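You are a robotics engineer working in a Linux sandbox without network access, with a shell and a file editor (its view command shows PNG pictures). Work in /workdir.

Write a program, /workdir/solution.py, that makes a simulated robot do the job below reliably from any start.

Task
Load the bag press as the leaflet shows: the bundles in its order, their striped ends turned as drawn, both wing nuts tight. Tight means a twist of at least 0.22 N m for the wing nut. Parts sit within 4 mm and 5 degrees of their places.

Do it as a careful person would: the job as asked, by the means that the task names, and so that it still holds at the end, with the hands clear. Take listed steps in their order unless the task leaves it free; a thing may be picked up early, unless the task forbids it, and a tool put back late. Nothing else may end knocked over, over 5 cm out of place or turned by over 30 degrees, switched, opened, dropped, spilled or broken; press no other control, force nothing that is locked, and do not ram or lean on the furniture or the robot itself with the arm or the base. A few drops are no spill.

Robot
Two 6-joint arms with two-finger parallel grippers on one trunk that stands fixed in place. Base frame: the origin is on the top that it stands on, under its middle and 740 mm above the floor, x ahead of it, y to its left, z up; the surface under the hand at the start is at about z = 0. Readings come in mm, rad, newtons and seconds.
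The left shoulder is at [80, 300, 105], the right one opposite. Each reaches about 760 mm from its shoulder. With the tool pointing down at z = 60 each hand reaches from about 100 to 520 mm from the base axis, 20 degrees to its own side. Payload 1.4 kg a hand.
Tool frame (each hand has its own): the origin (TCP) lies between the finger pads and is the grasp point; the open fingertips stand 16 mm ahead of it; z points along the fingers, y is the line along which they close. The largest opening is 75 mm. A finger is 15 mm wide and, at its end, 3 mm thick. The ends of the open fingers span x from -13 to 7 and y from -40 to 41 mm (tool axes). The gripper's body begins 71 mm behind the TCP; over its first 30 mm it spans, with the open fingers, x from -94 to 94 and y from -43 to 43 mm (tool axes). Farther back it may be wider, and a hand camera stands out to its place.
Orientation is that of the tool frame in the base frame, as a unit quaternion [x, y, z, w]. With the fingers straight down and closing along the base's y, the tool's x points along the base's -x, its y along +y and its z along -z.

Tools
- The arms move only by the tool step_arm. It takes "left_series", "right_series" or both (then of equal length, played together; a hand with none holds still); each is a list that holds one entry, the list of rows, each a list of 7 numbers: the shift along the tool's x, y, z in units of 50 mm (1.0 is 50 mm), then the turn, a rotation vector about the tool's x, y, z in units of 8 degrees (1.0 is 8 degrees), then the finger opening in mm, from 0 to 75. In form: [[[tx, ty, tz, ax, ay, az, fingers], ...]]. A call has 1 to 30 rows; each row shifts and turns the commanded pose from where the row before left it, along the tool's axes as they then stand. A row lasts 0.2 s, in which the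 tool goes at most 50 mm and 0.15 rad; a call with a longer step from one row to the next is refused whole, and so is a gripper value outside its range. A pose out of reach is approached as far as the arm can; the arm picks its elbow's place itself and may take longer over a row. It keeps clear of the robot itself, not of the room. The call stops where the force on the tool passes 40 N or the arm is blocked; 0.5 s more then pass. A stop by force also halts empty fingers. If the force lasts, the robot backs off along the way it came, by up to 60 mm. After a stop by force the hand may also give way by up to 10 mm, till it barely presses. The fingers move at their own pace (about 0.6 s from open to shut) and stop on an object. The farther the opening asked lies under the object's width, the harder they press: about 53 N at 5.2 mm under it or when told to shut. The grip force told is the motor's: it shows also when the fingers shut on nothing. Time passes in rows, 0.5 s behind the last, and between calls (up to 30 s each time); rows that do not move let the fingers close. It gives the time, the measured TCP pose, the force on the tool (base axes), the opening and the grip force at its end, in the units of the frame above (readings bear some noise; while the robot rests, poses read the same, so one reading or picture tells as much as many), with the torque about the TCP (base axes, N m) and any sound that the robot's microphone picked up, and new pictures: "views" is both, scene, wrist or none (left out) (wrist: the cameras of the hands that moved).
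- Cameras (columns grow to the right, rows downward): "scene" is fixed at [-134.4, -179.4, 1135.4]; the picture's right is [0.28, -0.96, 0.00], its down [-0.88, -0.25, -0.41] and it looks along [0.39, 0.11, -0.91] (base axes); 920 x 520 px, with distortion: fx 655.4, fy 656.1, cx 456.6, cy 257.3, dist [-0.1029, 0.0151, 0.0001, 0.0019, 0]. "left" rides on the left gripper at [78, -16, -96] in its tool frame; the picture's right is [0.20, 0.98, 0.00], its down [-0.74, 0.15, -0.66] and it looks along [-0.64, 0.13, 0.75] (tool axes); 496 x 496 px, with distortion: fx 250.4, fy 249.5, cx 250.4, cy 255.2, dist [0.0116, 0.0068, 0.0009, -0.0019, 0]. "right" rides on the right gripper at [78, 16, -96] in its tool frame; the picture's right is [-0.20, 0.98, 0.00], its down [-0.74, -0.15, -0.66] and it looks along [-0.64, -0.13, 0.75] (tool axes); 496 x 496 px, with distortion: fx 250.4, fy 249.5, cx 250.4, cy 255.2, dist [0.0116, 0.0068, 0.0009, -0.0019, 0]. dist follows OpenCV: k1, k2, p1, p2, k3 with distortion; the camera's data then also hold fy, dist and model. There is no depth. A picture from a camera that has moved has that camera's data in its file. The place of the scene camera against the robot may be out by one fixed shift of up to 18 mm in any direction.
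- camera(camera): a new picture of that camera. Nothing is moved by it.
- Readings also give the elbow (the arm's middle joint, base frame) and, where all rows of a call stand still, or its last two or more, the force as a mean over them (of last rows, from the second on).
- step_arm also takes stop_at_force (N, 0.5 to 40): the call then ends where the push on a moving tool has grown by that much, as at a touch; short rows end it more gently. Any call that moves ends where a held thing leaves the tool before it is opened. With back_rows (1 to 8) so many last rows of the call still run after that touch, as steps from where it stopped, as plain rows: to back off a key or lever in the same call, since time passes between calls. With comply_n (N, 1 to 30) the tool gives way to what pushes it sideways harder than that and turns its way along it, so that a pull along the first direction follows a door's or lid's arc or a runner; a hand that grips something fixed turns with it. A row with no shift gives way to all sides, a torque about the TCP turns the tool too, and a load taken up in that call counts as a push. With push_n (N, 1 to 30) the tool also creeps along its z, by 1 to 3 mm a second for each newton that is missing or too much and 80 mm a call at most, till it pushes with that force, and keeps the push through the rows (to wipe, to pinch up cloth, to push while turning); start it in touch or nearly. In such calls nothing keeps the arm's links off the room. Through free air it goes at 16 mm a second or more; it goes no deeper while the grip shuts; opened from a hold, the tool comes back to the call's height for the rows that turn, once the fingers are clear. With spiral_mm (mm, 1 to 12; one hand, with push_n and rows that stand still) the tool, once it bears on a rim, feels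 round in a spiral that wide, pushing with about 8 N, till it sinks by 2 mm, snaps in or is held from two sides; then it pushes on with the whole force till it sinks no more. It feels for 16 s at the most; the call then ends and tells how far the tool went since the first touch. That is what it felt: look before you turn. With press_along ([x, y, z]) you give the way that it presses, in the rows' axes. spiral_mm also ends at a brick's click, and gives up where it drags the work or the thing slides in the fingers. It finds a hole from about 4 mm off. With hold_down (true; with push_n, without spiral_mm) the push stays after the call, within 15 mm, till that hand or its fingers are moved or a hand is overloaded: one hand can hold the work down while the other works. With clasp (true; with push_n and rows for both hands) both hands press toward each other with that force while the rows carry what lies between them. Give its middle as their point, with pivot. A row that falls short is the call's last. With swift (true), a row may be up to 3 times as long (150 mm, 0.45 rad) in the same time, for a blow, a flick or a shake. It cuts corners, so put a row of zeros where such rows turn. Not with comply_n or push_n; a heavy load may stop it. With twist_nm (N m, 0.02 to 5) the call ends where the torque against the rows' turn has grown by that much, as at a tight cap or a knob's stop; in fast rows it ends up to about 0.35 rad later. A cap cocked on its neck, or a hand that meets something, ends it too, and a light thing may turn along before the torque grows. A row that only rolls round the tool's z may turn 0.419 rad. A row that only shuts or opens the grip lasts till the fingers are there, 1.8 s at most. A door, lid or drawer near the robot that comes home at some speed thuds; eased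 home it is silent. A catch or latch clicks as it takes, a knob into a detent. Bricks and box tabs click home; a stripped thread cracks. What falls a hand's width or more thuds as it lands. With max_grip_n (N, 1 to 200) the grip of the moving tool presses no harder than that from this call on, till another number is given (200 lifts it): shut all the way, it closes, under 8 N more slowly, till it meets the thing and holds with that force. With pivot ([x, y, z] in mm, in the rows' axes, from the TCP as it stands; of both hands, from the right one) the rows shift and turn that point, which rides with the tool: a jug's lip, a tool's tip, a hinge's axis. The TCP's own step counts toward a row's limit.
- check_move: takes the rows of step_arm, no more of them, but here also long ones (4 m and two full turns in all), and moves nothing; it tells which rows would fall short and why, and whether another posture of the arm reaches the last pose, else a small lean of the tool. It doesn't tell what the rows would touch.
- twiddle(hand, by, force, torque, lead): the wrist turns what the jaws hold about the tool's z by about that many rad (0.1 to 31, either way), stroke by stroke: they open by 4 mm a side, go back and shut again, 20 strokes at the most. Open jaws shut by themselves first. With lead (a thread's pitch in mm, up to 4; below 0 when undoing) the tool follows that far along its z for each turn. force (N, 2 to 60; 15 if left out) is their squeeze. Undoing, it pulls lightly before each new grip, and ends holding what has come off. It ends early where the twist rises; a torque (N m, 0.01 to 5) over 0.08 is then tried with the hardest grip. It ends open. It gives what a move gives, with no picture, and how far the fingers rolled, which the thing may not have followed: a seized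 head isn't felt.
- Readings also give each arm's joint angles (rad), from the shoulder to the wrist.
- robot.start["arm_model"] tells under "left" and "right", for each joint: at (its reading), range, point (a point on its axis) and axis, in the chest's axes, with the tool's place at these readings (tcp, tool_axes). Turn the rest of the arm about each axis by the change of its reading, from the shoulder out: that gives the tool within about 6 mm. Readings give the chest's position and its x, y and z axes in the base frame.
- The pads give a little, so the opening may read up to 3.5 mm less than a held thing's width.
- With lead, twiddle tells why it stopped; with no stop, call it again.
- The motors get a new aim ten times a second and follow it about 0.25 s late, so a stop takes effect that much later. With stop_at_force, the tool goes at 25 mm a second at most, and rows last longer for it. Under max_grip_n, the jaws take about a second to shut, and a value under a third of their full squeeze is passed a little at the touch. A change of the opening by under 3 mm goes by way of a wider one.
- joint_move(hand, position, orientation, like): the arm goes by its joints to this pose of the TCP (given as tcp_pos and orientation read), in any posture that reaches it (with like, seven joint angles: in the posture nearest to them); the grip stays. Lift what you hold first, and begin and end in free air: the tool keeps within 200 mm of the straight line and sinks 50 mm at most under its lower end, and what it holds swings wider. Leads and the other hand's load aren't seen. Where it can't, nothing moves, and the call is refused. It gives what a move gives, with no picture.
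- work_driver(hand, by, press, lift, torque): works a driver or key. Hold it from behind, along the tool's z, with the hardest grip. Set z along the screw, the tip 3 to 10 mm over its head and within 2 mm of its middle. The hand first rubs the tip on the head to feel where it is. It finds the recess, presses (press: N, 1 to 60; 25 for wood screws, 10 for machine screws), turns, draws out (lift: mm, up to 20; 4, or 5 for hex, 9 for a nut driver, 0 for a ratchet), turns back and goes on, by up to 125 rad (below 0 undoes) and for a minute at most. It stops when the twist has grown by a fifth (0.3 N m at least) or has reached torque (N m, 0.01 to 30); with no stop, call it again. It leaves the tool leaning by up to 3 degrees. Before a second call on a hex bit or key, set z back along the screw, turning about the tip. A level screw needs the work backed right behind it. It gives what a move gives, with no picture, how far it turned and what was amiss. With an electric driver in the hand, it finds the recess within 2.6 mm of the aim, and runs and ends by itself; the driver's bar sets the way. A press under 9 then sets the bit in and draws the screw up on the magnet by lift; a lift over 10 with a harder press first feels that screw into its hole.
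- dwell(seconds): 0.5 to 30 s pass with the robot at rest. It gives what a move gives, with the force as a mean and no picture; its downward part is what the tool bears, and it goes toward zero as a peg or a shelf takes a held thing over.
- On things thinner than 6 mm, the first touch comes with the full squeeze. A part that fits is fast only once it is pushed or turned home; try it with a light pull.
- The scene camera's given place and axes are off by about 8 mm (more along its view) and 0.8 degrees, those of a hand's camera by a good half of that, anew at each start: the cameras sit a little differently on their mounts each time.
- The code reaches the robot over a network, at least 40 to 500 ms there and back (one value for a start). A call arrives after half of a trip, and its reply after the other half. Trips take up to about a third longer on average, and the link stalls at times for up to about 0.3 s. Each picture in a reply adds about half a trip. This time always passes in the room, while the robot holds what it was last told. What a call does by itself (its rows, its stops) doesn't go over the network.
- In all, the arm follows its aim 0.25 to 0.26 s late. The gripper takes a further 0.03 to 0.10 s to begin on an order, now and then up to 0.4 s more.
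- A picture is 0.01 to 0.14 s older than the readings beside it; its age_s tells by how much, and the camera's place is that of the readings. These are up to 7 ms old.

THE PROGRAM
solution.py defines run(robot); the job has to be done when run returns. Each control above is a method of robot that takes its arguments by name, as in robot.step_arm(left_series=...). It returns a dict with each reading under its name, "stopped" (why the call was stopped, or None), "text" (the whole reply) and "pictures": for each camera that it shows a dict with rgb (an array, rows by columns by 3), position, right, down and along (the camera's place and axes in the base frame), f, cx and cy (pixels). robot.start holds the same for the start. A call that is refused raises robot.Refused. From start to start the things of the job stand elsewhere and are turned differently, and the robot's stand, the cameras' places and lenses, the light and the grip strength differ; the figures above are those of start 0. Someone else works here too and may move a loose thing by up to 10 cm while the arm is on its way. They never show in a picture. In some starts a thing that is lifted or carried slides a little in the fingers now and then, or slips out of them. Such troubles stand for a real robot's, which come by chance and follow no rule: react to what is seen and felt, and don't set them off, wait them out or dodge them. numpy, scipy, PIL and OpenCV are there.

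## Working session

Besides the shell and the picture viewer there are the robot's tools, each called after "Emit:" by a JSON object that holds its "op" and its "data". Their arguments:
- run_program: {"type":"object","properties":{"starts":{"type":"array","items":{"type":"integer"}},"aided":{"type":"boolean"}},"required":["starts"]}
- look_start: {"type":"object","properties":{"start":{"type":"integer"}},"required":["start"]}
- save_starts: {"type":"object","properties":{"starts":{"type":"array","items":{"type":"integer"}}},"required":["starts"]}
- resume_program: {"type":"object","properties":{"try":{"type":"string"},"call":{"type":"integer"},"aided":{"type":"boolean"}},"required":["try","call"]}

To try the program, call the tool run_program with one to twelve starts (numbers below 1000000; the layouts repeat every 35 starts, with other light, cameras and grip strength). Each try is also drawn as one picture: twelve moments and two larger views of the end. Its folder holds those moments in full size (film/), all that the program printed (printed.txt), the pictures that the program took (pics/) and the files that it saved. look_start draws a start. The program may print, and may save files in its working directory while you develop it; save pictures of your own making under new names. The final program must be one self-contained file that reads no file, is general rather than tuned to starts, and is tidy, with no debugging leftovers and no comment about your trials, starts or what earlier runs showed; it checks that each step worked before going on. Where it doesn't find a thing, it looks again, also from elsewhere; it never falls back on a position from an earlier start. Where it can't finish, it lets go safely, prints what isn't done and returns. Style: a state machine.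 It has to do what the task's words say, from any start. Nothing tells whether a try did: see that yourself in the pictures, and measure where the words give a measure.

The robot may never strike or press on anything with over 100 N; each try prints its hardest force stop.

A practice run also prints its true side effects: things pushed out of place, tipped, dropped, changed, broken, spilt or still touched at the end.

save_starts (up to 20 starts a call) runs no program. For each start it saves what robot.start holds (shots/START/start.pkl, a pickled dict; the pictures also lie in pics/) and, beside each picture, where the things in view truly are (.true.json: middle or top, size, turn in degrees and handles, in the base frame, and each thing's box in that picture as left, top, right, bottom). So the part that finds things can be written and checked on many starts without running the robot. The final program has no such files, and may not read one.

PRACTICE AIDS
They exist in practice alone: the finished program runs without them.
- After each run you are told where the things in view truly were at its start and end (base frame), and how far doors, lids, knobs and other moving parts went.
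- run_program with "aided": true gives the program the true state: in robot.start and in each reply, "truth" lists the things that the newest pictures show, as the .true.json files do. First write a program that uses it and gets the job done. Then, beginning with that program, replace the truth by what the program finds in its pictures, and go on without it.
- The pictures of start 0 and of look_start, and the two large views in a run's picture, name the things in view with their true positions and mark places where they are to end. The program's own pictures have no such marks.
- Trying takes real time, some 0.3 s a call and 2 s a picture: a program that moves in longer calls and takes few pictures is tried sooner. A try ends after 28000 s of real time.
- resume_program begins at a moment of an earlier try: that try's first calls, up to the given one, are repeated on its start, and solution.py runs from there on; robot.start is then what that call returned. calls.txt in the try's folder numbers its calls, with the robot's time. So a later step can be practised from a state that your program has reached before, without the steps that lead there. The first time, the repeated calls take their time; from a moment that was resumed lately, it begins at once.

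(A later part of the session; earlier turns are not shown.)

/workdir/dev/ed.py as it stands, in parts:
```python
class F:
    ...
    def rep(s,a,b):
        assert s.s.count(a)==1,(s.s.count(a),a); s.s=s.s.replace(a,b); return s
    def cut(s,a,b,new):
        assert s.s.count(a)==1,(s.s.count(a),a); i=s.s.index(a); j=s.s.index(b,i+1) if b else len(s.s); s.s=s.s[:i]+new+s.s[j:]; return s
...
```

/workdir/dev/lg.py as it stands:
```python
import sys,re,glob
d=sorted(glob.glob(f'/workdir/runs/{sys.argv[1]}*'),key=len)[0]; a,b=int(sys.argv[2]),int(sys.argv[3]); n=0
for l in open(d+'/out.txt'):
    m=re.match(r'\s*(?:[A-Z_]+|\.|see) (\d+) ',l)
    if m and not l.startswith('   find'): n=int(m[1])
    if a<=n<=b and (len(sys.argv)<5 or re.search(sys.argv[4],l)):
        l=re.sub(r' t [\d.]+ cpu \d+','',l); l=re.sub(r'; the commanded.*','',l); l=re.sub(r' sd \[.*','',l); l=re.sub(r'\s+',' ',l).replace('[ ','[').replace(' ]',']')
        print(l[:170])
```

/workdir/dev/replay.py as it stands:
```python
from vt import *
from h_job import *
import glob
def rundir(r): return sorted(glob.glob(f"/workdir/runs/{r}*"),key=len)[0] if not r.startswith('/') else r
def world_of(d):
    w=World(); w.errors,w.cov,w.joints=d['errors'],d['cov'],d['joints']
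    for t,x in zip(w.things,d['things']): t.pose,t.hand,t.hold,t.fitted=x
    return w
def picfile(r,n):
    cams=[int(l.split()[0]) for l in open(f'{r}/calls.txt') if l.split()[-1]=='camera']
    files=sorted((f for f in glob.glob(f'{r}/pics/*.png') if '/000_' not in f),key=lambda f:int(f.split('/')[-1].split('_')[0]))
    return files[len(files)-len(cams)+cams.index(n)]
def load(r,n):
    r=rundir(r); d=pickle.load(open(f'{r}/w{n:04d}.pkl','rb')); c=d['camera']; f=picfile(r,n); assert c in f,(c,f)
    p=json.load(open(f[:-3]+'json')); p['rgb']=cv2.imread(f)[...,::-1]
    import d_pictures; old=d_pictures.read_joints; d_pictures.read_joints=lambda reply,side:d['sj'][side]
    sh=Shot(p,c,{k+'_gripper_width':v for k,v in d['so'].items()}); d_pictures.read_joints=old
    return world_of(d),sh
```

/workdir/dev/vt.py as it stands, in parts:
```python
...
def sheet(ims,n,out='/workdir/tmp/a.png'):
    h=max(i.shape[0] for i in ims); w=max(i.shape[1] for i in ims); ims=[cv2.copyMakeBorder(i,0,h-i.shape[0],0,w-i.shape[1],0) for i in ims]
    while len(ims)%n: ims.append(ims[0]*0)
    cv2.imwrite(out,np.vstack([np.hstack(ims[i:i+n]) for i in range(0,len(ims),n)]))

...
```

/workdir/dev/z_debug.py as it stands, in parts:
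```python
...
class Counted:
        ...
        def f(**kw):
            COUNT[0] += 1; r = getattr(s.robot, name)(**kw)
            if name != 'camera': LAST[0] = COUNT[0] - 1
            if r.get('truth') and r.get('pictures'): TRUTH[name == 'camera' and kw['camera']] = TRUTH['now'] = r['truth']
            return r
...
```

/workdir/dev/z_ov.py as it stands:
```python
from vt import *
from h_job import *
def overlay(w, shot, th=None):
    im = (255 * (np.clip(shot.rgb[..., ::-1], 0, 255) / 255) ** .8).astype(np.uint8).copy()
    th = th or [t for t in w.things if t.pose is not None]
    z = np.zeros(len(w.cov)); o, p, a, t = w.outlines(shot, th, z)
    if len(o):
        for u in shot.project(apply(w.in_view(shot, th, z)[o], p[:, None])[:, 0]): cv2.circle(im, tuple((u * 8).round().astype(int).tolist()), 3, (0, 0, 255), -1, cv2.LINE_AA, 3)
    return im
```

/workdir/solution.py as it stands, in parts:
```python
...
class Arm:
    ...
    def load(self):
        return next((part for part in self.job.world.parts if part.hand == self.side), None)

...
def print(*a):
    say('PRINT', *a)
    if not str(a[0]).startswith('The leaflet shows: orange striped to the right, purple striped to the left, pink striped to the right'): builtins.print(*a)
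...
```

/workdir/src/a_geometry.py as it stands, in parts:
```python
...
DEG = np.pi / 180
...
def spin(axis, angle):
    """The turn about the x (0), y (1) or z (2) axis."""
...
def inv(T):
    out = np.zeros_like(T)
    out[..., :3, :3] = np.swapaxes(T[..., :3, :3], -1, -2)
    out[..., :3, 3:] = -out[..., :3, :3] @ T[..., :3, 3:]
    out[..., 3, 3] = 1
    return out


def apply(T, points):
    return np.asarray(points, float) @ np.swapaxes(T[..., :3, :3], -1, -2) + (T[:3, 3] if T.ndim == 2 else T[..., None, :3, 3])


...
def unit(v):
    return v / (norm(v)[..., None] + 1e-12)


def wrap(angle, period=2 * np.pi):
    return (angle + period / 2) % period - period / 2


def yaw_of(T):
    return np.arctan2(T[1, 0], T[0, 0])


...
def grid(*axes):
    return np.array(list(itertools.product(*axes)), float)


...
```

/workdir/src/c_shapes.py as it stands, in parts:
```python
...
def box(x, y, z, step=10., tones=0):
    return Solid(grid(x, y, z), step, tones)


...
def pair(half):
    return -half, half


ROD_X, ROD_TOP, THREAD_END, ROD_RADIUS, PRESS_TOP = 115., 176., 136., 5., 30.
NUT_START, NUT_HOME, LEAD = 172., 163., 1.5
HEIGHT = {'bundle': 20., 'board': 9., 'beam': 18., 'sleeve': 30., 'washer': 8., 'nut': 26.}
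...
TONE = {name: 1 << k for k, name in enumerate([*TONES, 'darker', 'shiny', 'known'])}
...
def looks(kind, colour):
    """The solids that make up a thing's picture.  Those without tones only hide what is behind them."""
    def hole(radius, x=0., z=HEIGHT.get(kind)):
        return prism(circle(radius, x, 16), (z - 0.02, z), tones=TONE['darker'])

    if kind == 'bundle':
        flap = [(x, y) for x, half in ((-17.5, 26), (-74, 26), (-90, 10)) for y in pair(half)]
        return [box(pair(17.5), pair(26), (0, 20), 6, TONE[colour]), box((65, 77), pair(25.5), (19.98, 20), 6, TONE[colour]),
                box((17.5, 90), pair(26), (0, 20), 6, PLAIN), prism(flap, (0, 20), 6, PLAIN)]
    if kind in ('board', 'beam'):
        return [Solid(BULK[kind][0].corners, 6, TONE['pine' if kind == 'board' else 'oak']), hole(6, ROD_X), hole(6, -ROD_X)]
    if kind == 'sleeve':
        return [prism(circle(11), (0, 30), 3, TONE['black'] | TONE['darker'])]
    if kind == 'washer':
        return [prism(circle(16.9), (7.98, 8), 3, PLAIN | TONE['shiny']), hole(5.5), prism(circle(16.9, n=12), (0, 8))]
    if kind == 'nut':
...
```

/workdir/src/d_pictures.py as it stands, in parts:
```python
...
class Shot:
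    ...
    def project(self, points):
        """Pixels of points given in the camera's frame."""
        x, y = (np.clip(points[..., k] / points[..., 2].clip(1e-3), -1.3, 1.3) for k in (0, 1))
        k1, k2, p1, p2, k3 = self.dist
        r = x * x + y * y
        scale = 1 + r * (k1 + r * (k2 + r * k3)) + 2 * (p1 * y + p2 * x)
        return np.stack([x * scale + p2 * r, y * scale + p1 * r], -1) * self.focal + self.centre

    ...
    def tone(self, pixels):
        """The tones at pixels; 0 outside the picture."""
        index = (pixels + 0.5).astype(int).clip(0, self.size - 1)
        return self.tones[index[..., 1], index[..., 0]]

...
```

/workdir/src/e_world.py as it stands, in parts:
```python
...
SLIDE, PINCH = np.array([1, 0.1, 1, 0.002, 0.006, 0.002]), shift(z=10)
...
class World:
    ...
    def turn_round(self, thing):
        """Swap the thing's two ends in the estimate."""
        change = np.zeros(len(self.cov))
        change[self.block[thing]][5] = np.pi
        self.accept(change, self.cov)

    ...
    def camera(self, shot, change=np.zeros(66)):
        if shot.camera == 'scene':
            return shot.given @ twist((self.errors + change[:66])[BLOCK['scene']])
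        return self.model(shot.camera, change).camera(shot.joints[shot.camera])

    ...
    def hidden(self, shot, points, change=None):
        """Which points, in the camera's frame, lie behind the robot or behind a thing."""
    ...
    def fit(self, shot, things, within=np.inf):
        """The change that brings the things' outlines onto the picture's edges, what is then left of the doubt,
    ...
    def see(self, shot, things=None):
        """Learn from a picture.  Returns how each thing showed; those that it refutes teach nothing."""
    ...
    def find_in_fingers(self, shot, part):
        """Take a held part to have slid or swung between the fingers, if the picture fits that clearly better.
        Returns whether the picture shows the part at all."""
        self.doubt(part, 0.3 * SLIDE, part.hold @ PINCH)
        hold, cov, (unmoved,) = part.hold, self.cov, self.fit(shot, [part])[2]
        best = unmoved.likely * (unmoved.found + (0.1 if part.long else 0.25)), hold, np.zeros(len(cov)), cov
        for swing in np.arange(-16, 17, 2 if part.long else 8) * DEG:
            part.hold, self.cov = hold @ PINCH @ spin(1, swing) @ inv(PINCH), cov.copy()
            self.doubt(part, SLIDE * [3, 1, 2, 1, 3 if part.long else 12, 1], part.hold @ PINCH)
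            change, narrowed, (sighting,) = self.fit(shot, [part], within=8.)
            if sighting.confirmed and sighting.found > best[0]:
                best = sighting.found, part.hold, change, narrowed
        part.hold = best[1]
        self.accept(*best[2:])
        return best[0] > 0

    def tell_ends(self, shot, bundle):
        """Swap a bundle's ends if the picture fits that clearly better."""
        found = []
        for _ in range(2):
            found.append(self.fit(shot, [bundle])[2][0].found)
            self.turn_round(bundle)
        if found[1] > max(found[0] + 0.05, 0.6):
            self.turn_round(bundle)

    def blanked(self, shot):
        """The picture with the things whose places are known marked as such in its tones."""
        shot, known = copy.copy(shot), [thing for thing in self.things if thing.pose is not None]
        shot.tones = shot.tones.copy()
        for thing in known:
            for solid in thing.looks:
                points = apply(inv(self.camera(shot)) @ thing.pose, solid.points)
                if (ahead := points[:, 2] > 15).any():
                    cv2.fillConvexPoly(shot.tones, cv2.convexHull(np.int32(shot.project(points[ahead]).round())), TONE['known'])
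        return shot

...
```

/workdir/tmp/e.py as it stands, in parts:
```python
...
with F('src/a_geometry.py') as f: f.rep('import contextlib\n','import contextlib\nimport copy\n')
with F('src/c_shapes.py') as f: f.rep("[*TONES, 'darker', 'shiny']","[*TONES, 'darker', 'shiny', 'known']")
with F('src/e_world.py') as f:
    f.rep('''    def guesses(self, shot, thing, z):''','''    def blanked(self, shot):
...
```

View /workdir/runs/037_start33/v0333.jpg

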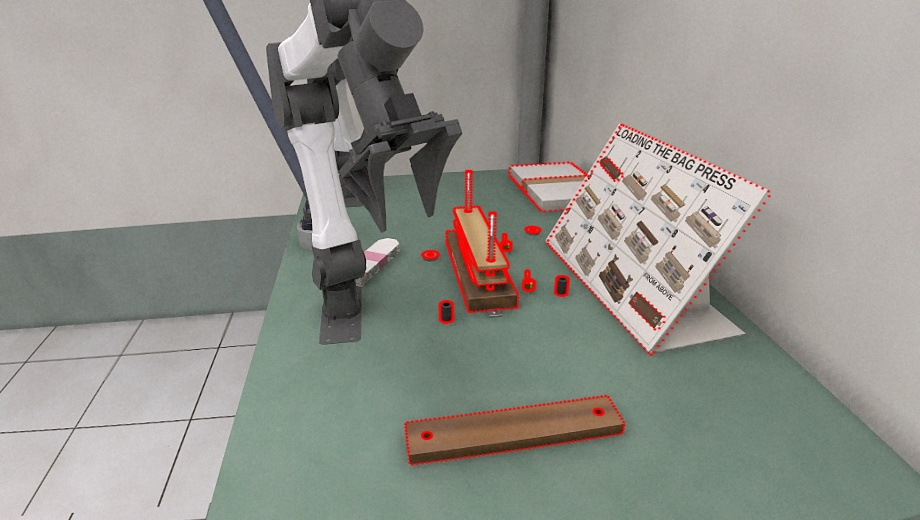

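```bash
cd /workdir; grep -l check_move runs/*/solution.py dev/*.py 2>/dev/null | head; python dev/lg.py 037_start15 478 530 'APPROACH|carry|Setback|\. (48[6-9]|50[0-3]|51[89]|52[0-2]) ' | cut -c1-170; python dev/lg.py 037_start7 530 545 'APPROACH|carry|Setback|BRING|THREAD|\. ' | cut -c1-170
```

```text
runs/004_start0/solution.py
runs/018_start0/solution.py
runs/019_start0/solution.py
dev/ex1.py
dev/x8.py
dev/x9.py
APPROACH 480 sleeve [100.4 -172.9 -0.] rel [176.8 -224.1 -0. -0. 0. -64.] true [107.0, -175.0, 15.0] 73.0 0 0.0 
 carry left True [3.9 -4.6 -29.3 -13.9 -29.8 -48.4] [323.9 -108.6 126.1] roll 0 
 . 486 l 3 at [102.2 -165.3 57.7] lag [-0.5 1.1 10.7] F [-1.5 2.3 0.9] Mz 0.03 w 34.6 
 . 487 l 3 at [102.2 -165.3 57.6] lag [-0.9 2.4 16.] F [-0.7 2. 0.8] Mz 0.06 w 34.6 
 . 488 l 3 at [102.2 -165.3 57.6] lag [-1.3 3.7 21.3] F [-0.3 1.3 0.2] Mz 0.03 w 34.6 
 . 489 l 3 at [102.2 -165.3 57.5] lag [-1.7 4.8 26.5] F [-0.8 1.2 0.9] Mz 0.06 w 34.6 
PRINT Setback in descend: the arm fell short 
APPROACH 496 sleeve [100.9 -172.1 -0.] rel [176.1 -223.7 -0. -0. 0. -9.1] true [107.0, -175.0, 15.0] 73.0 0 0.0 
 carry left True [8.3 0. -28.4 0. -43.8 0.] [323.9 -108.6 126.1] roll 0 
 . 500 l 3 at [101.1 -164.1 51.9] lag [0.1 0.1 0.6] F [0.2 0.1 2.8] Mz 0.03 w 34.6 
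 . 502 l 5 at [101.1 -164. 52.] lag [0.5 0.3 12.4] F [0.3 0.8 1.8] Mz -0.01 w 34.6 
 . 503 l 6 at [101. -164. 51.9] lag [0.9 0. 27.9] F [1. 0.7 2.2] Mz 0.0 w 34.6 
PRINT Setback in descend: the arm fell short 
APPROACH 511 sleeve [100.7 -172.7 -0.] rel [176.7 -223.9 -0. -0. 0. -43.3] true [107.0, -175.0, 15.0] 73.0 0 0.0 
 carry left True [5.9 -3.4 -29.1 -9.4 -35. -28.8] [323.9 -108.6 126.1] roll 0 
 . 518 l 3 at [99.9 -163.4 54.8] lag [-3.8 7.1 8.8] F [-0.3 -0.5 1.4] Mz 0.03 w 34.6 
 . 519 l 3 at [99.9 -163.4 54.7] lag [-5.6 10.1 11.5] F [-0.3 0.2 1.3] Mz -0.01 w 34.6 
 . 520 l 3 at [99.9 -163.3 54.6] lag [-7.4 13.1 14.2] F [1.2 0.4 0.7] Mz 0.04 w 34.6 
 . 521 l 3 at [99.9 -163.3 54.6] lag [-9.2 16.1 16.9] F [0.6 0.2 1.4] Mz 0.02 w 34.6 
 . 522 l 3 at [99.9 -163.3 54.5] lag [-11. 19.1 19.5] F [-0.4 0. 0.7] Mz 0.02 w 34.6 
PRINT Setback in descend: the arm fell short 
APPROACH 530 sleeve [101.4 -172.2 -0.] rel [176.2 -223.2 -0. -0. 0. -46.4] true [107.0, -175.0, 15.0] 73.0 0 0.0 
 carry right True [4.7 -2.7 -29.1 -26. 7. 147.3] [323.9 -108.6 126.1] roll -0 
 . 530 r 2 at [334.9 1.6 182.2] lag [0.5 0.5 -1.4] F [4. 4.3 1.1] Mz 0.02 w 52.9 
 . 531 r 2 at [335.4 2.4 183.3] lag [0.5 0.7 -1.] F [3.5 4.1 1.7] Mz 0.01 w 52.9 
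 . 532 r 3 at [334.3 1.6 180.1] lag [-0.5 -0. -1.1] F [4.8 4.9 4.5] Mz -0.01 w 52.9 
 . 533 r 2 at [334.6 1.5 179.5] lag [-0.8 -0.5 -0.2] F [2.2 2.9 3.9] Mz 0.01 w 52.9 
 . 534 r 2 at [335. 1.5 177.5] lag [-0.8 -0.9 -0.2] F [3.1 3.4 3.1] Mz -0.05 w 52.9 
 . 535 r 5 at [335.2 1.5 169.3] lag [-0.5 -0.9 -0.9] F [4. 3.7 3.9] Mz -0.01 w 52.9 
 SLID 536 [-13.4 0. 4.8 -0.2 1.9 -0.1] 
 see 536 right 4 boa(371,0.96,0.00) [-3.9 0. -0.7 -0.2 -0.1 -0.1] 
 see 537 scene 1 pin?(77,0.48,0.00) [0. 0. -0. -0. -0. -0.] 
 . 538 r 5 at [330.5 -12.5 180.3] lag [-2.4 -15.3 -7.3] F [-3.7 -9.3 -5.9] Mz 0.05 w 52.9 
 . 539 r 5 at [329.6 -11.4 181.1] lag [-1.7 -17.7 -8.7] F [-4. -13.5 -5.3] Mz 0.03 w 52.9 
 . 540 r 5 at [329.1 -10.4 181.] lag [-4.5 -30.3 -16.] F [0.4 -12.5 -1.4] Mz 0.05 w 52.9 
PRINT Setback in thread: the arm fell short 
RECOVER 540 board [329.1 -10.4 181.] rel [12.6 -4.4 180.9 -5.4 1.6 177.6] true [331.0, -25.0, 178.0] 90.0 2 170.0 
 . 542 r 1 at [329.2 -10.4 181.3] lag [0.1 0. -1.6] F [-4.9 -16.6 -10.4] Mz 0.03 w 52.9 
BRING 542 board [329.2 -10.4 181.3] rel [12.6 -4.3 181.3 -5.4 1.6 177.6] true [331.0, -25.0, 178.0] 90.0 2 170.0 
 . 543 r 2 at [343.6 37.9 226.5] lag [5.1 30.8 23.3] F [1.5 1.1 1.2] Mz -0.03 w 52.9 
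PRINT Setback in bring: the arm fell short 
RECOVER 543 board [343.6 37.9 226.5] rel [-35.7 10.3 226.5 -16.3 4.5 -175.] true [331.0, -25.0, 178.0] 90.0 2 170.0 
 . 545 r 1 at [344. 38.4 226.6] lag [0.5 0.4 0.2] F [1.4 0.7 0.6] Mz -0.02 w 52.9 
BRING 545 board [344. 38.4 226.6] rel [-36.1 10.8 226.6 -16.5 4.7 -175.] true [331.0, -25.0, 178.0] 90.0 2 170.0 
```

```bash
cd /workdir && cat dev/x9.py | head -40; head -c 1800 runs/019_start0/printed.txt; echo; head -c 1200 runs/018_start0/printed.txt
```

```text
import re
def run(robot):
    A = {s: Arm(robot, s, np.zeros(24)) for s in SIDES}; rng=np.random.default_rng(1); R=[]
    for s in SIDES: A[s].go(aim([380, FOOT[s][1, 3], 200], 0, 20 * DEG)); A[s].go(A[s].model.tool(PARKED[s]))
    for s in SIDES:
        a=A[s]; sg=1 if s=='left' else -1; a.go(aim([330,sg*300,260],0,30*DEG))
        n=0
        while n<260:
            p=[rng.uniform(-50,330),sg*rng.uniform(-300,560),150]; T=aim(p,rng.uniform(-np.pi,np.pi),rng.uniform(-15,45)*DEG)
            D=a.model.joints(shift(z=-np.arange(0,140,10))@T)
            if slack(D).min()<.04: continue
            qs=np.vstack([np.linspace(a.cmd,D[0],10)[:-1],D]); Ts=links(qs)[-1]; n+=1
            rows = [[*map(float, untwist(M) / np.r_[[50] * 3, [8 * DEG] * 3]), 60.] for M in inv(Ts[:-1]) @ Ts[1:]]
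            try: t=robot.check_move(**{s+'_series':[rows]})['text']
            except robot.Refused as e: t='REF'+str(e)
            R.append((s,qs,t))
        a.go(a.model.tool(PARKED[s]))
    pickle.dump(R,open('probe.pkl','wb'))
```

```bash
cd /workdir && python - <<'P'
import pickle,re,collections
R=pickle.load(open('runs/019_start0/probe.pkl','rb'))
c=collections.Counter(re.sub(r'[\d.]+','N',t)[:420] for s,q,t in R)
for k,v in c.most_common(7): print(v,repr(k))
P
grep -n "check_move" runs/004_start0/solution.py | head -3; grep -n -i "check\|keys" runs/004_start0/printed.txt | cut -c1-400 | head -5
```

```text
363 'every row is in reach'
11 "right hand would fall short: row N, N, N, N, N, N, N, N, N, N, N, N, N, N (row N: the arm would meet the robot's body; short by N mm and N rad; no clear posture reaches the last pose from here)"
9 "left hand would fall short: row N, N, N, N, N, N, N, N, N, N, N, N, N, N (row N: the arm would meet the robot's body; short by N mm and N rad; no clear posture reaches the last pose from here)"
6 "left hand would fall short: row N, N, N, N, N, N, N, N, N, N, N, N, N, N, N (row N: the arm would meet the robot's body; short by N mm and N rad; no clear posture reaches the last pose from here)"
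5 "right hand would fall short: row N, N, N, N, N, N, N, N, N, N, N, N, N, N, N (row N: the arm would meet the robot's body; short by N mm and N rad; no clear posture reaches the last pose from here)"
3 "left hand would fall short: row N (row N: the arm would meet the robot's body; short by N mm and N rad; no clear posture reaches the last pose from here; it does with the tool turned by [N, N, -N] rad about the base axes)"
3 "left hand would fall short: row N, N, N, N, N, N, N, N, N, N, N, N (row N: the arm would meet the robot's body; short by N mm and N rad; no clear posture reaches the last pose from here)"
81:    print(robot.check_move(left_series=[[[0,0,0,0,0,0,75]]])['text'])
```

```bash
cd /workdir && python dev/lg.py 037_start9 30 135 'APPROACH|carry|Setback|TAKE|DESCEND|SEARCH|see|find' | cut -c1-150 | sed -n '/APPROACH/,$p' | head -48; python dev/lg.py 037_start9 555 561 | cut -c1-150
```

```text
APPROACH 58 orange bundle [336.1 263.8 -0.] rel [-365.3 2.5 0. -0. 0. -86.6] true [333.0, 264.0, 10.0] -177.0 0 0.0 
 carry left False [1. 0. -21. -0. -0. -179.1] [425. 385. 0.] roll 0 
 see 61 left 3 ora(1058,0.75,0.00) [-0. 0.2 -0. -0. 0. -0.1] 
 see 62 scene 15 ora(165,0.92,0.00) [0.1 -0. 0. -0. -0. 0.] 
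DESCEND 62 orange bundle [336.1 263.6 -0.] rel [-365.2 2.6 0. -0. 0. -86.7] true [333.0, 264.0, 10.0] -177.0 0 0.0 
 see 64 left 2 ora(1075,0.84,0.00) [-0.1 0.2 -0. 0. 0. -0.] 
 see 69 left 2 ora(1113,0.84,0.00) [0.2 0.1 -0. 0. 0. 0.] 
TAKE 69 orange bundle [335.9 263.3 -0.] rel [-364.9 2.4 0. -0. 0. -86.7] true [333.0, 264.0, 10.0] -177.0 0 0.0 
 see 72 left 3 ora(920,0.89,0.00) [-0.4 0.7 -0.1 0.1 0.3 -0.2] 
 see 73 scene 15 ora(100,1.00,0.00) [-0. -0. 0. 0. -0. 0.] 
 see 75 left 2 ora(943,0.77,0.00) [-0. 0. 0. -0. 0.1 -0.] 
 see 76 scene 15 ora(163,0.96,0.00) [0. -0. -0. 0. 0. 0.] 
 see 81 left 2 ora(1055,0.74,0.00) [-0.4 -0.1 0.1 -0. 0. 0.3] 
 see 82 scene 15 ora(206,0.94,0.00) [0. -0.2 -0.1 -0. 0. -0.] 
APPROACH 82 orange bundle [423.6 385.7 0.1] rel [-487.8 89.9 0.1 -0. 0.1 30.2] true [420.0, 386.0, 10.0] -60.0 0 0.0 
 carry left True [-52.4 0. -21.8 0. -39.8 0.] [332.2 -101.8 30.] roll 4 
 see 84 left 6 pre?(350,0.22,0.00) ora(805,0.94,0.00) boa?(91,0.45,0.05) was?(41,0.81,0.13) [1.2 0.5 0.1 0. -0. -0.1] 
 see 85 scene 15 ora(105,0.88,0.00) [-0.1 -0.2 -0. -0. 0. 0.] 
DESCEND 85 orange bundle [424.5 384.9 0.1] rel [-486.9 90.8 0.2 0. 0. 30.1] true [420.0, 386.0, 10.0] -60.0 0 0.0 
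 see 87 left 5 pre?(186,0.10,0.00) ora(797,0.97,0.00) boa?(92,0.44,0.03) bea?(82,0.10,0.00) was!(41,0.61,0.20) [-0. -0. -0.1 -0. -0. -0.] 
 find washer 1 None 
 see 93 left 4 pre?(159,0.04,0.00) ora(525,0.69,0.00) boa?(89,0.50,0.04) bea?(44,0.48,0.00) [0.4 -0.4 0.1 0. 0. -0.1] 
APPROACH 94 orange bundle [424.6 385.4 0.1] rel [-487.5 91. 0.2 0. -0. -149.1] true [420.0, 386.0, 10.0] -60.0 0 0.0 
 carry left True [-53.2 0. -22.1 0. -35.8 0.] [332.2 -101.8 30.] roll 10 
 see 96 left 1 ora(574,0.87,0.00) [0.3 -2.4 0. 0. 0. 0.] 
 see 97 scene 13 ora(253,0.90,0.00) [-0.2 0.8 0. 0. 0. 0.1] 
APPROACH 97 orange bundle [423.3 384.6 0.2] rel [-486.7 89.6 0.2 -0. -0. 30.1] true [420.0, 386.0, 10.0] -60.0 0 0.0 
 carry left True [-52.4 0. -21.8 0. -39.8 0.] [332.3 -101.8 30.] roll 4 
 see 99 left 6 pre?(373,0.24,0.00) ora(774,0.94,0.00) boa?(91,0.44,0.00) [-1. 1.3 0. -0. 0. 0.1] 
 see 100 scene 14 ora(105,0.89,0.00) [0.1 -0.2 -0. -0. -0. 0.] 
DESCEND 100 orange bundle [423.8 385.9 0.2] rel [-488. 90.1 0.2 -0. 0. 30.3] true [420.0, 386.0, 10.0] -60.0 0 0.0 
 see 102 left 4 pre?(199,0.10,0.00) ora(795,0.95,0.00) boa?(88,0.46,0.04) bea?(79,0.10,0.00) [-0.1 0.4 0. 0. -0. -0.1] 
 see 107 left 5 pre?(157,0.04,0.00) ora(525,0.72,0.00) boa?(89,0.46,0.01) [-0.2 -0. 0. 0. 0. -0.2] 
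APPROACH 108 orange bundle [424.2 385.9 0.2] rel [-488.1 90.6 0.2 0. -0. -149.1] true [420.0, 386.0, 10.0] -60.0 0 0.0 
 carry left True [-53.2 0. -22.1 0. -35.8 0.] [332.3 -101.9 30.] roll 10 
 see 111 left 1 ora(618,0.89,0.00) [0.6 -2. 0. -0. 0. 0.1] 
 see 112 scene 13 ora(247,0.89,0.00) [-0. 0.6 0. 0. -0. 0.1] 
APPROACH 112 orange bundle [423.3 384.7 0.2] rel [-486.9 89.7 0.2 -0. -0. 30.1] true [420.0, 386.0, 10.0] -60.0 0 0.0 
 carry left False [-1. 0. -21. 0. 0. 0.] [425. 385. 0.] roll 0 
 see 114 left 3 ora(934,0.74,0.00) boa?(74,0.46,0.04) bea!(40,0.37,0.37) [0.3 1.1 -0. 0. 0. -0.2] 
 see 115 scene 13 ora(56,0.95,0.00) [-0. -0.1 -0. -0. -0. -0.] 
DESCEND 115 orange bundle [424.3 384.9 0.2] rel [-487.2 90.6 0.2 -0. -0. 29.8] true [420.0, 386.0, 10.0] -60.0 0 0.0 
 see 117 left 6 ora(1019,0.79,0.00) [-0.5 -0. -0. 0. 0. 0.1] 
 see 122 left 4 ora(1045,0.79,0.00) [-0.3 0.1 -0. -0. 0. 0.1] 
TAKE 122 orange bundle [424. 385.7 0.2] rel [-487.9 90.3 0.2 -0. -0. 29.9] true [420.0, 386.0, 10.0] -60.0 0 0.0 
 see 125 left 4 ora(854,0.86,0.00) boa?(66,0.47,0.00) bea?(50,0.71,0.12) [0.4 0.3 -0.4 -0.1 -0.1 0.] 
 see 126 scene 12 [-0. -0. -0. 0. 0. -0.] 
 see 128 left 2 ora(869,0.86,0.00) [-0.1 -0.1 -0. -0.1 0.3 -0.] 
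 . 555 l 5 at [331.9 14.1 130.7] lag [-0.2 1.6 -0.8] F [3.2 -3.2 1.3] Mz -0.01 w 20.1 
 see 556 left 10 pre?(597,0.27,0.00) sle(79,0.58,0.00) [-0.1 -0. 0. -0. 0. -0.] 
 . 557 l 5 at [332. 13.5 125.5] lag [-0.5 1. -0.3] F [2.1 -1.5 2.7] Mz -0.03 w 20.1 
 SLID 558 [-2.3 -0.4 -0.1 -1.4 8.1 -0.] 
 see 558 left 10 pre?(635,0.24,0.00) sle(33,0.88,0.00) [-0.1 -0.1 -0. -0.1 0.4 -0.] 
LOWER 558 sleeve [334. 12.2 125.6] rel [-113.8 1.4 125.6 11. 5.1 -148.8] true [330.0, 16.0, 141.0] 7.0 0 126.0 
 . 559 l 5 at [334.3 12.4 125.5] lag [-0.2 1.2 0.2] F [2.3 -2.6 2.5] Mz -0.03 w 20.1 
RELEASE 559 sleeve [334.3 12.4 125.5] rel [-114. 1.7 125.6 11. 5.1 -148.8] true [330.0, 16.0, 141.0] 7.0 0 126.0 
 . 560 l 4 at [329. 18.3 153.5] lag [-0.6 1.8 -0.7] F [3. -2.8 0.9] Mz 0.0 w 34.2 
 . 560 l 5 at [329. 18.3 153.5] lag [-1.6 3.1 -59.2] F [3. -2.8 0.9] Mz 0.0 w 34.2 
PRINT Setback in release: a pose is out of reach 
RECOVER 560 sleeve [334.3 12.4 126.] rel [-114. 1.7 126. -0. -0. -149.3] true [330.0, 16.0, 141.0] 7.0 0 126.0 
```

```bash
cd /workdir/dev && cat > x15.py <<'P'
from replay import *
from z_ov import overlay
ims=[]
for n in (87,93):
    w,sh=load('037_start9',n); b=w.parts[0]
    for k in range(2):
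        ch,cov,(s,)=w.fit(sh,[b]); print(n,np.degrees(yaw_of(b.pose)),s.length,s.found,s.bare)
        ims.append(overlay(w,sh,[b])); w.turn_round(b)
sheet(ims,2)
P
OMP_NUM_THREADS=1 python x15.py
```

```text
87 -59.89726661081768 796.6939384573776 0.9735685147163038 0.0
87 120.10273338918232 616.8448659423343 0.9112249495494628 0.0
93 120.0893587292682 525.3918132656006 0.6863573758822821 0.0
93 -59.91064127073182 715.2203338224589 0.5738249060383236 0.0
```

View /workdir/tmp/a.png

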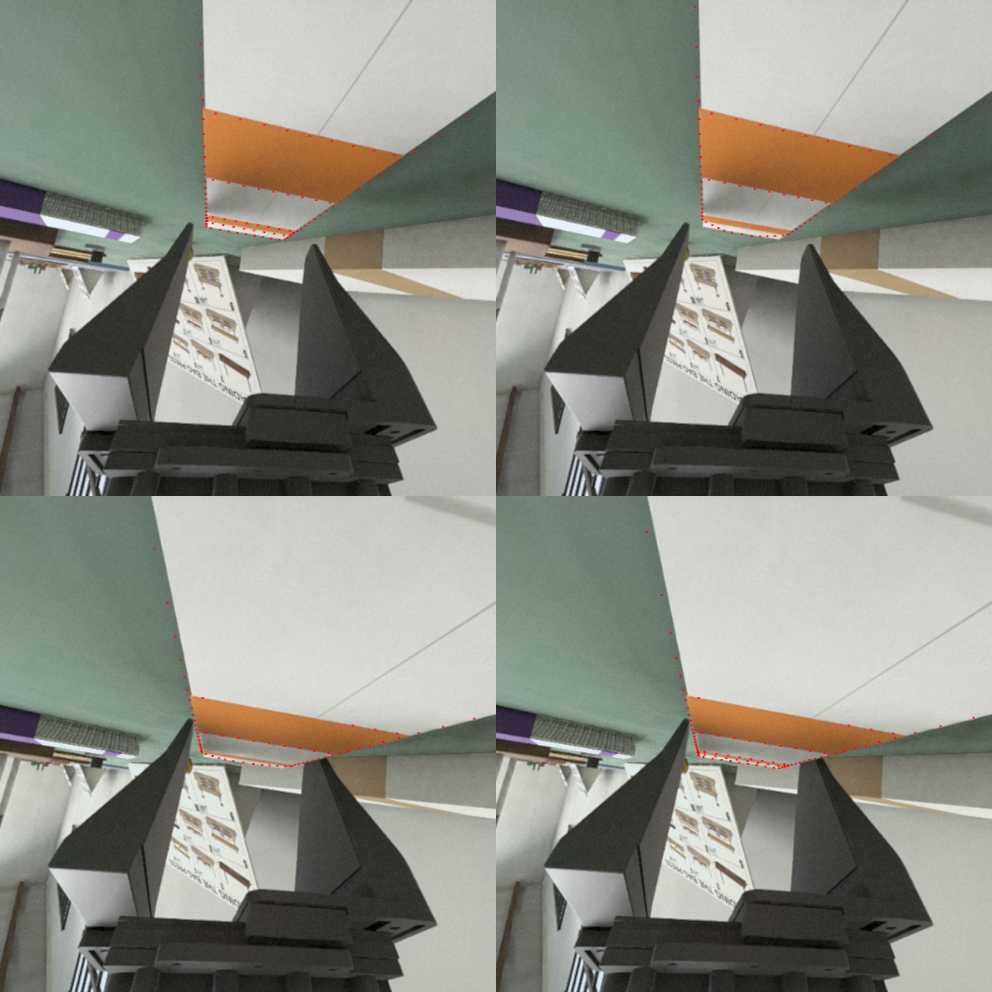

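```bash
cd /workdir && cat dev/ed.py && cat > tmp/e1.py <<'P'
import sys; sys.path.insert(0,'dev')
from ed import F
with F('src/e_world.py') as f:
    f.cut('    def tell_ends(', '    def blanked(', '''    def tell_ends(self, shot, bundle):
        """Swap a bundle's ends if the picture shows its stripe at the other one."""
        def coloured(x):
            """1 if its top shows its colour about x, -1 if not, 0 if that cannot be seen."""
            points = apply(inv(self.camera(shot)) @ bundle.pose, grid(x + np.arange(-14, 15, 2), (-8, 0, 8), [HEIGHT['bundle']]))
            pixels = shot.project(points)
            depth = abs(np.linalg.det([pixels[-3] - pixels[0], unit(pixels[2] - pixels[0])]))
            share = (shot.tone(pixels) == TONE[bundle.colour]).mean()
            return 0 if depth < 10 or self.hidden(shot, points).any() else int(share > 0.2) - int(share < 0.03)

        if coloured(0) > 0 and coloured(-STRIPE_X) > coloured(STRIPE_X):
            self.turn_round(bundle)

''')
    f.rep('''        for swing in np.arange(-16, 17, 2 if part.long else 8) * DEG:
            part.hold''','''        for swing in sorted(np.arange(-40, 41, 2 if part.long else 8), key=abs):
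            if abs(swing) > 16 and (best[0] or part.small):
                break
            part.hold''')
    f.rep("spin(1, swing) @ inv(PINCH)","spin(1, swing * DEG) @ inv(PINCH)")
with F('src/c_shapes.py') as f:
    f.rep("NUT_START, NUT_HOME, LEAD = 172., 163., 1.5","NUT_START, NUT_HOME, LEAD, STRIPE_X = 172., 163., 1.5, 71.")
    f.rep("box((65, 77), pair(25.5), (19.98, 20), 6, TONE[colour]),","box((STRIPE_X - 6, STRIPE_X + 6), pair(25.5), (19.98, 20), 6, TONE[colour]),")
P
python tmp/e1.py && cd dev && cat > t_ends.py <<'P'
from replay import *
import re,collections
C=collections.Counter()
for r in sys.argv[1:]:
    d=rundir(r); ns=sorted(int(f[-8:-4]) for f in glob.glob(d+'/w*.pkl'))
    for n in ns[3::2]:
        try: w,sh=load(r,n)
        except Exception as e: continue
        if w.parts[2].fitted and w.parts[5].fitted: break
        bs=[b for b in w.parts[:3] if b.pose is not None and not b.hand]
        if not bs: continue
        w.see(sh)
        for b in bs:
            y=yaw_of(b.pose); w.tell_ends(sh,b); f1=abs(wrap(yaw_of(b.pose)-y))>1
            if f1: print('flip',r,n,b,sh.camera); w.turn_round(b)
            w.turn_round(b); w.tell_ends(sh,b); f2=abs(wrap(yaw_of(b.pose)-y))<1
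            if not f2: w.turn_round(b)
            C[sh.camera=='scene',str(b),bool(f1),bool(f2)]+=1
for k in sorted(C): print(k,C[k])
P
export OMP_NUM_THREADS=1; (python t_ends.py 037_start9 037_start7 037_start11 035_start5 035_start8 > ../tmp/o1.txt 2>&1 &  python t_ends.py 037_start15 037_start22 037_start117 035_start13 035_start14 035_start19 > ../tmp/o2.txt 2>&1; wait); cat ../tmp/o1.txt ../tmp/o2.txt
```

```text
class F:
    def __init__(s,p): s.p='/workdir/'+p; s.s=open(s.p).read()
    def rep(s,a,b):
        assert s.s.count(a)==1,(s.s.count(a),a); s.s=s.s.replace(a,b); return s
    def cut(s,a,b,new):
        assert s.s.count(a)==1,(s.s.count(a),a); i=s.s.index(a); j=s.s.index(b,i+1) if b else len(s.s); s.s=s.s[:i]+new+s.s[j:]; return s
    def __enter__(s): return s
    def __exit__(s,e,*a):
        if e is None: open(s.p,'w').write(s.s)
(False, 'orange bundle', False, False) 168
(False, 'orange bundle', False, True) 26
(False, 'pink bundle', False, False) 165
(False, 'pink bundle', False, True) 27
(False, 'purple bundle', False, False) 174
(False, 'purple bundle', False, True) 23
(True, 'orange bundle', False, False) 167
(True, 'orange bundle', False, True) 11
(True, 'pink bundle', False, False) 112
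(True, 'pink bundle', False, True) 71
(True, 'purple bundle', False, False) 116
(True, 'purple bundle', False, True) 67
(False, 'orange bundle', False, False) 222
(False, 'orange bundle', False, True) 22
(False, 'pink bundle', False, False) 224
(False, 'pink bundle', False, True) 19
(False, 'purple bundle', False, False) 182
(False, 'purple bundle', False, True) 44
(True, 'orange bundle', False, False) 131
(True, 'orange bundle', False, True) 4
(True, 'pink bundle', False, False) 74
(True, 'pink bundle', False, True) 57
(True, 'purple bundle', False, False) 115
(True, 'purple bundle', False, True) 29
```

```bash
cd /workdir/dev && cat > t_ends.py <<'P'
from replay import *
import re,collections
for r in sys.argv[1:]:
    d=rundir(r); st=None; out=''
    for l in open(d+'/out.txt'):
        m=re.match(r'([A-Z_]+) (\d+) t \S+ cpu \d+ ?(\w+ bundle)?',l)
        if m:
            st=m[1]; who=m[3]
            if who and st in('APPROACH','INSPECT'): out+=' '+st[0]+who[:2]+':'
        m=re.match(r'   see (\d+)',l)
        if m and who and st in('APPROACH','DESCEND','INSPECT'):
            w,sh=load(r,int(m[1])); b=next(p for p in w.parts if str(p)==who)
            if b.pose is None: continue
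            w.see(sh); y=yaw_of(b.pose); w.tell_ends(sh,b)
            if abs(wrap(yaw_of(b.pose)-y))>1: out+='!'; continue
            w.turn_round(b); w.tell_ends(sh,b); f2=abs(wrap(yaw_of(b.pose)-y))<1
            out+=(sh.camera[0].upper() if f2 else '-')
    print(r,out)
P
export OMP_NUM_THREADS=1; (python t_ends.py 037_start9 037_start7 037_start11 035_start5 035_start8 > ../tmp/o1.txt 2>&1 &  python t_ends.py 037_start15 037_start22 037_start117 035_start13 035_start14 035_start19 > ../tmp/o2.txt 2>&1; wait); cat ../tmp/o1.txt ../tmp/o2.txt
```

```text
037_start9  Aor:L-LL Aor:L-L- Aor:LS Aor:L-L- Aor:LS Aor:L-LL Aor:L-L- Aor:L- Aor:L-LL Aor:-- Aor:R-R- Ior:R Apu:R-RR Apu:R-RR Ipu:R Api:R-RR Api:R-RR Ipi:R
037_start7  Aor:-SLL Ior:L Apu:L-LL Apu:-SLL Ipu:L Api:L-LL Api:L-LL Ipi:L
037_start11  Aor:-SLL Aor:LSLL Ior:L Apu:L-LL Ipu:L Api:L-LL Ipi:L
035_start5  Aor:L-LL Aor:--LL Ior:L Apu:-- Apu:--RR Ipu:R Api:L-LL Api:L-LL Ipi:L
035_start8  Aor:--LL Ior:L Apu:L-LL Ipu:L Api:L-LL Ipi:L
037_start15  Aor:--L- Ior:L Apu:L-LL Apu:--LL Ipu:L Api:L-LL Ipi:L
037_start22  Aor:L-L- Aor:L- Aor:L-L- Ior:L Apu:L-- Apu:L-LL Apu:--LL Ipu:L Api:L-LL Ipi:L
037_start117  Aor:LSL- Ior:- Apu:L-LL Apu:L-LL Ipu:L Api:L-LL Api:L-LL Ipi:--
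035_start13  Aor:R-RR Ior:R Apu:--RR Ipu:R Api:L-L- Ipi:L
035_start14  Aor:-- Aor:--L- Ior:- Apu:R-RR Apu:--LL Ipu:L Api:L-LL Ipi:L
035_start19  Aor:--L- Ior:L Apu:L-LL Ipu:L Api:L-LL Api:L-LL Ipi:L
```

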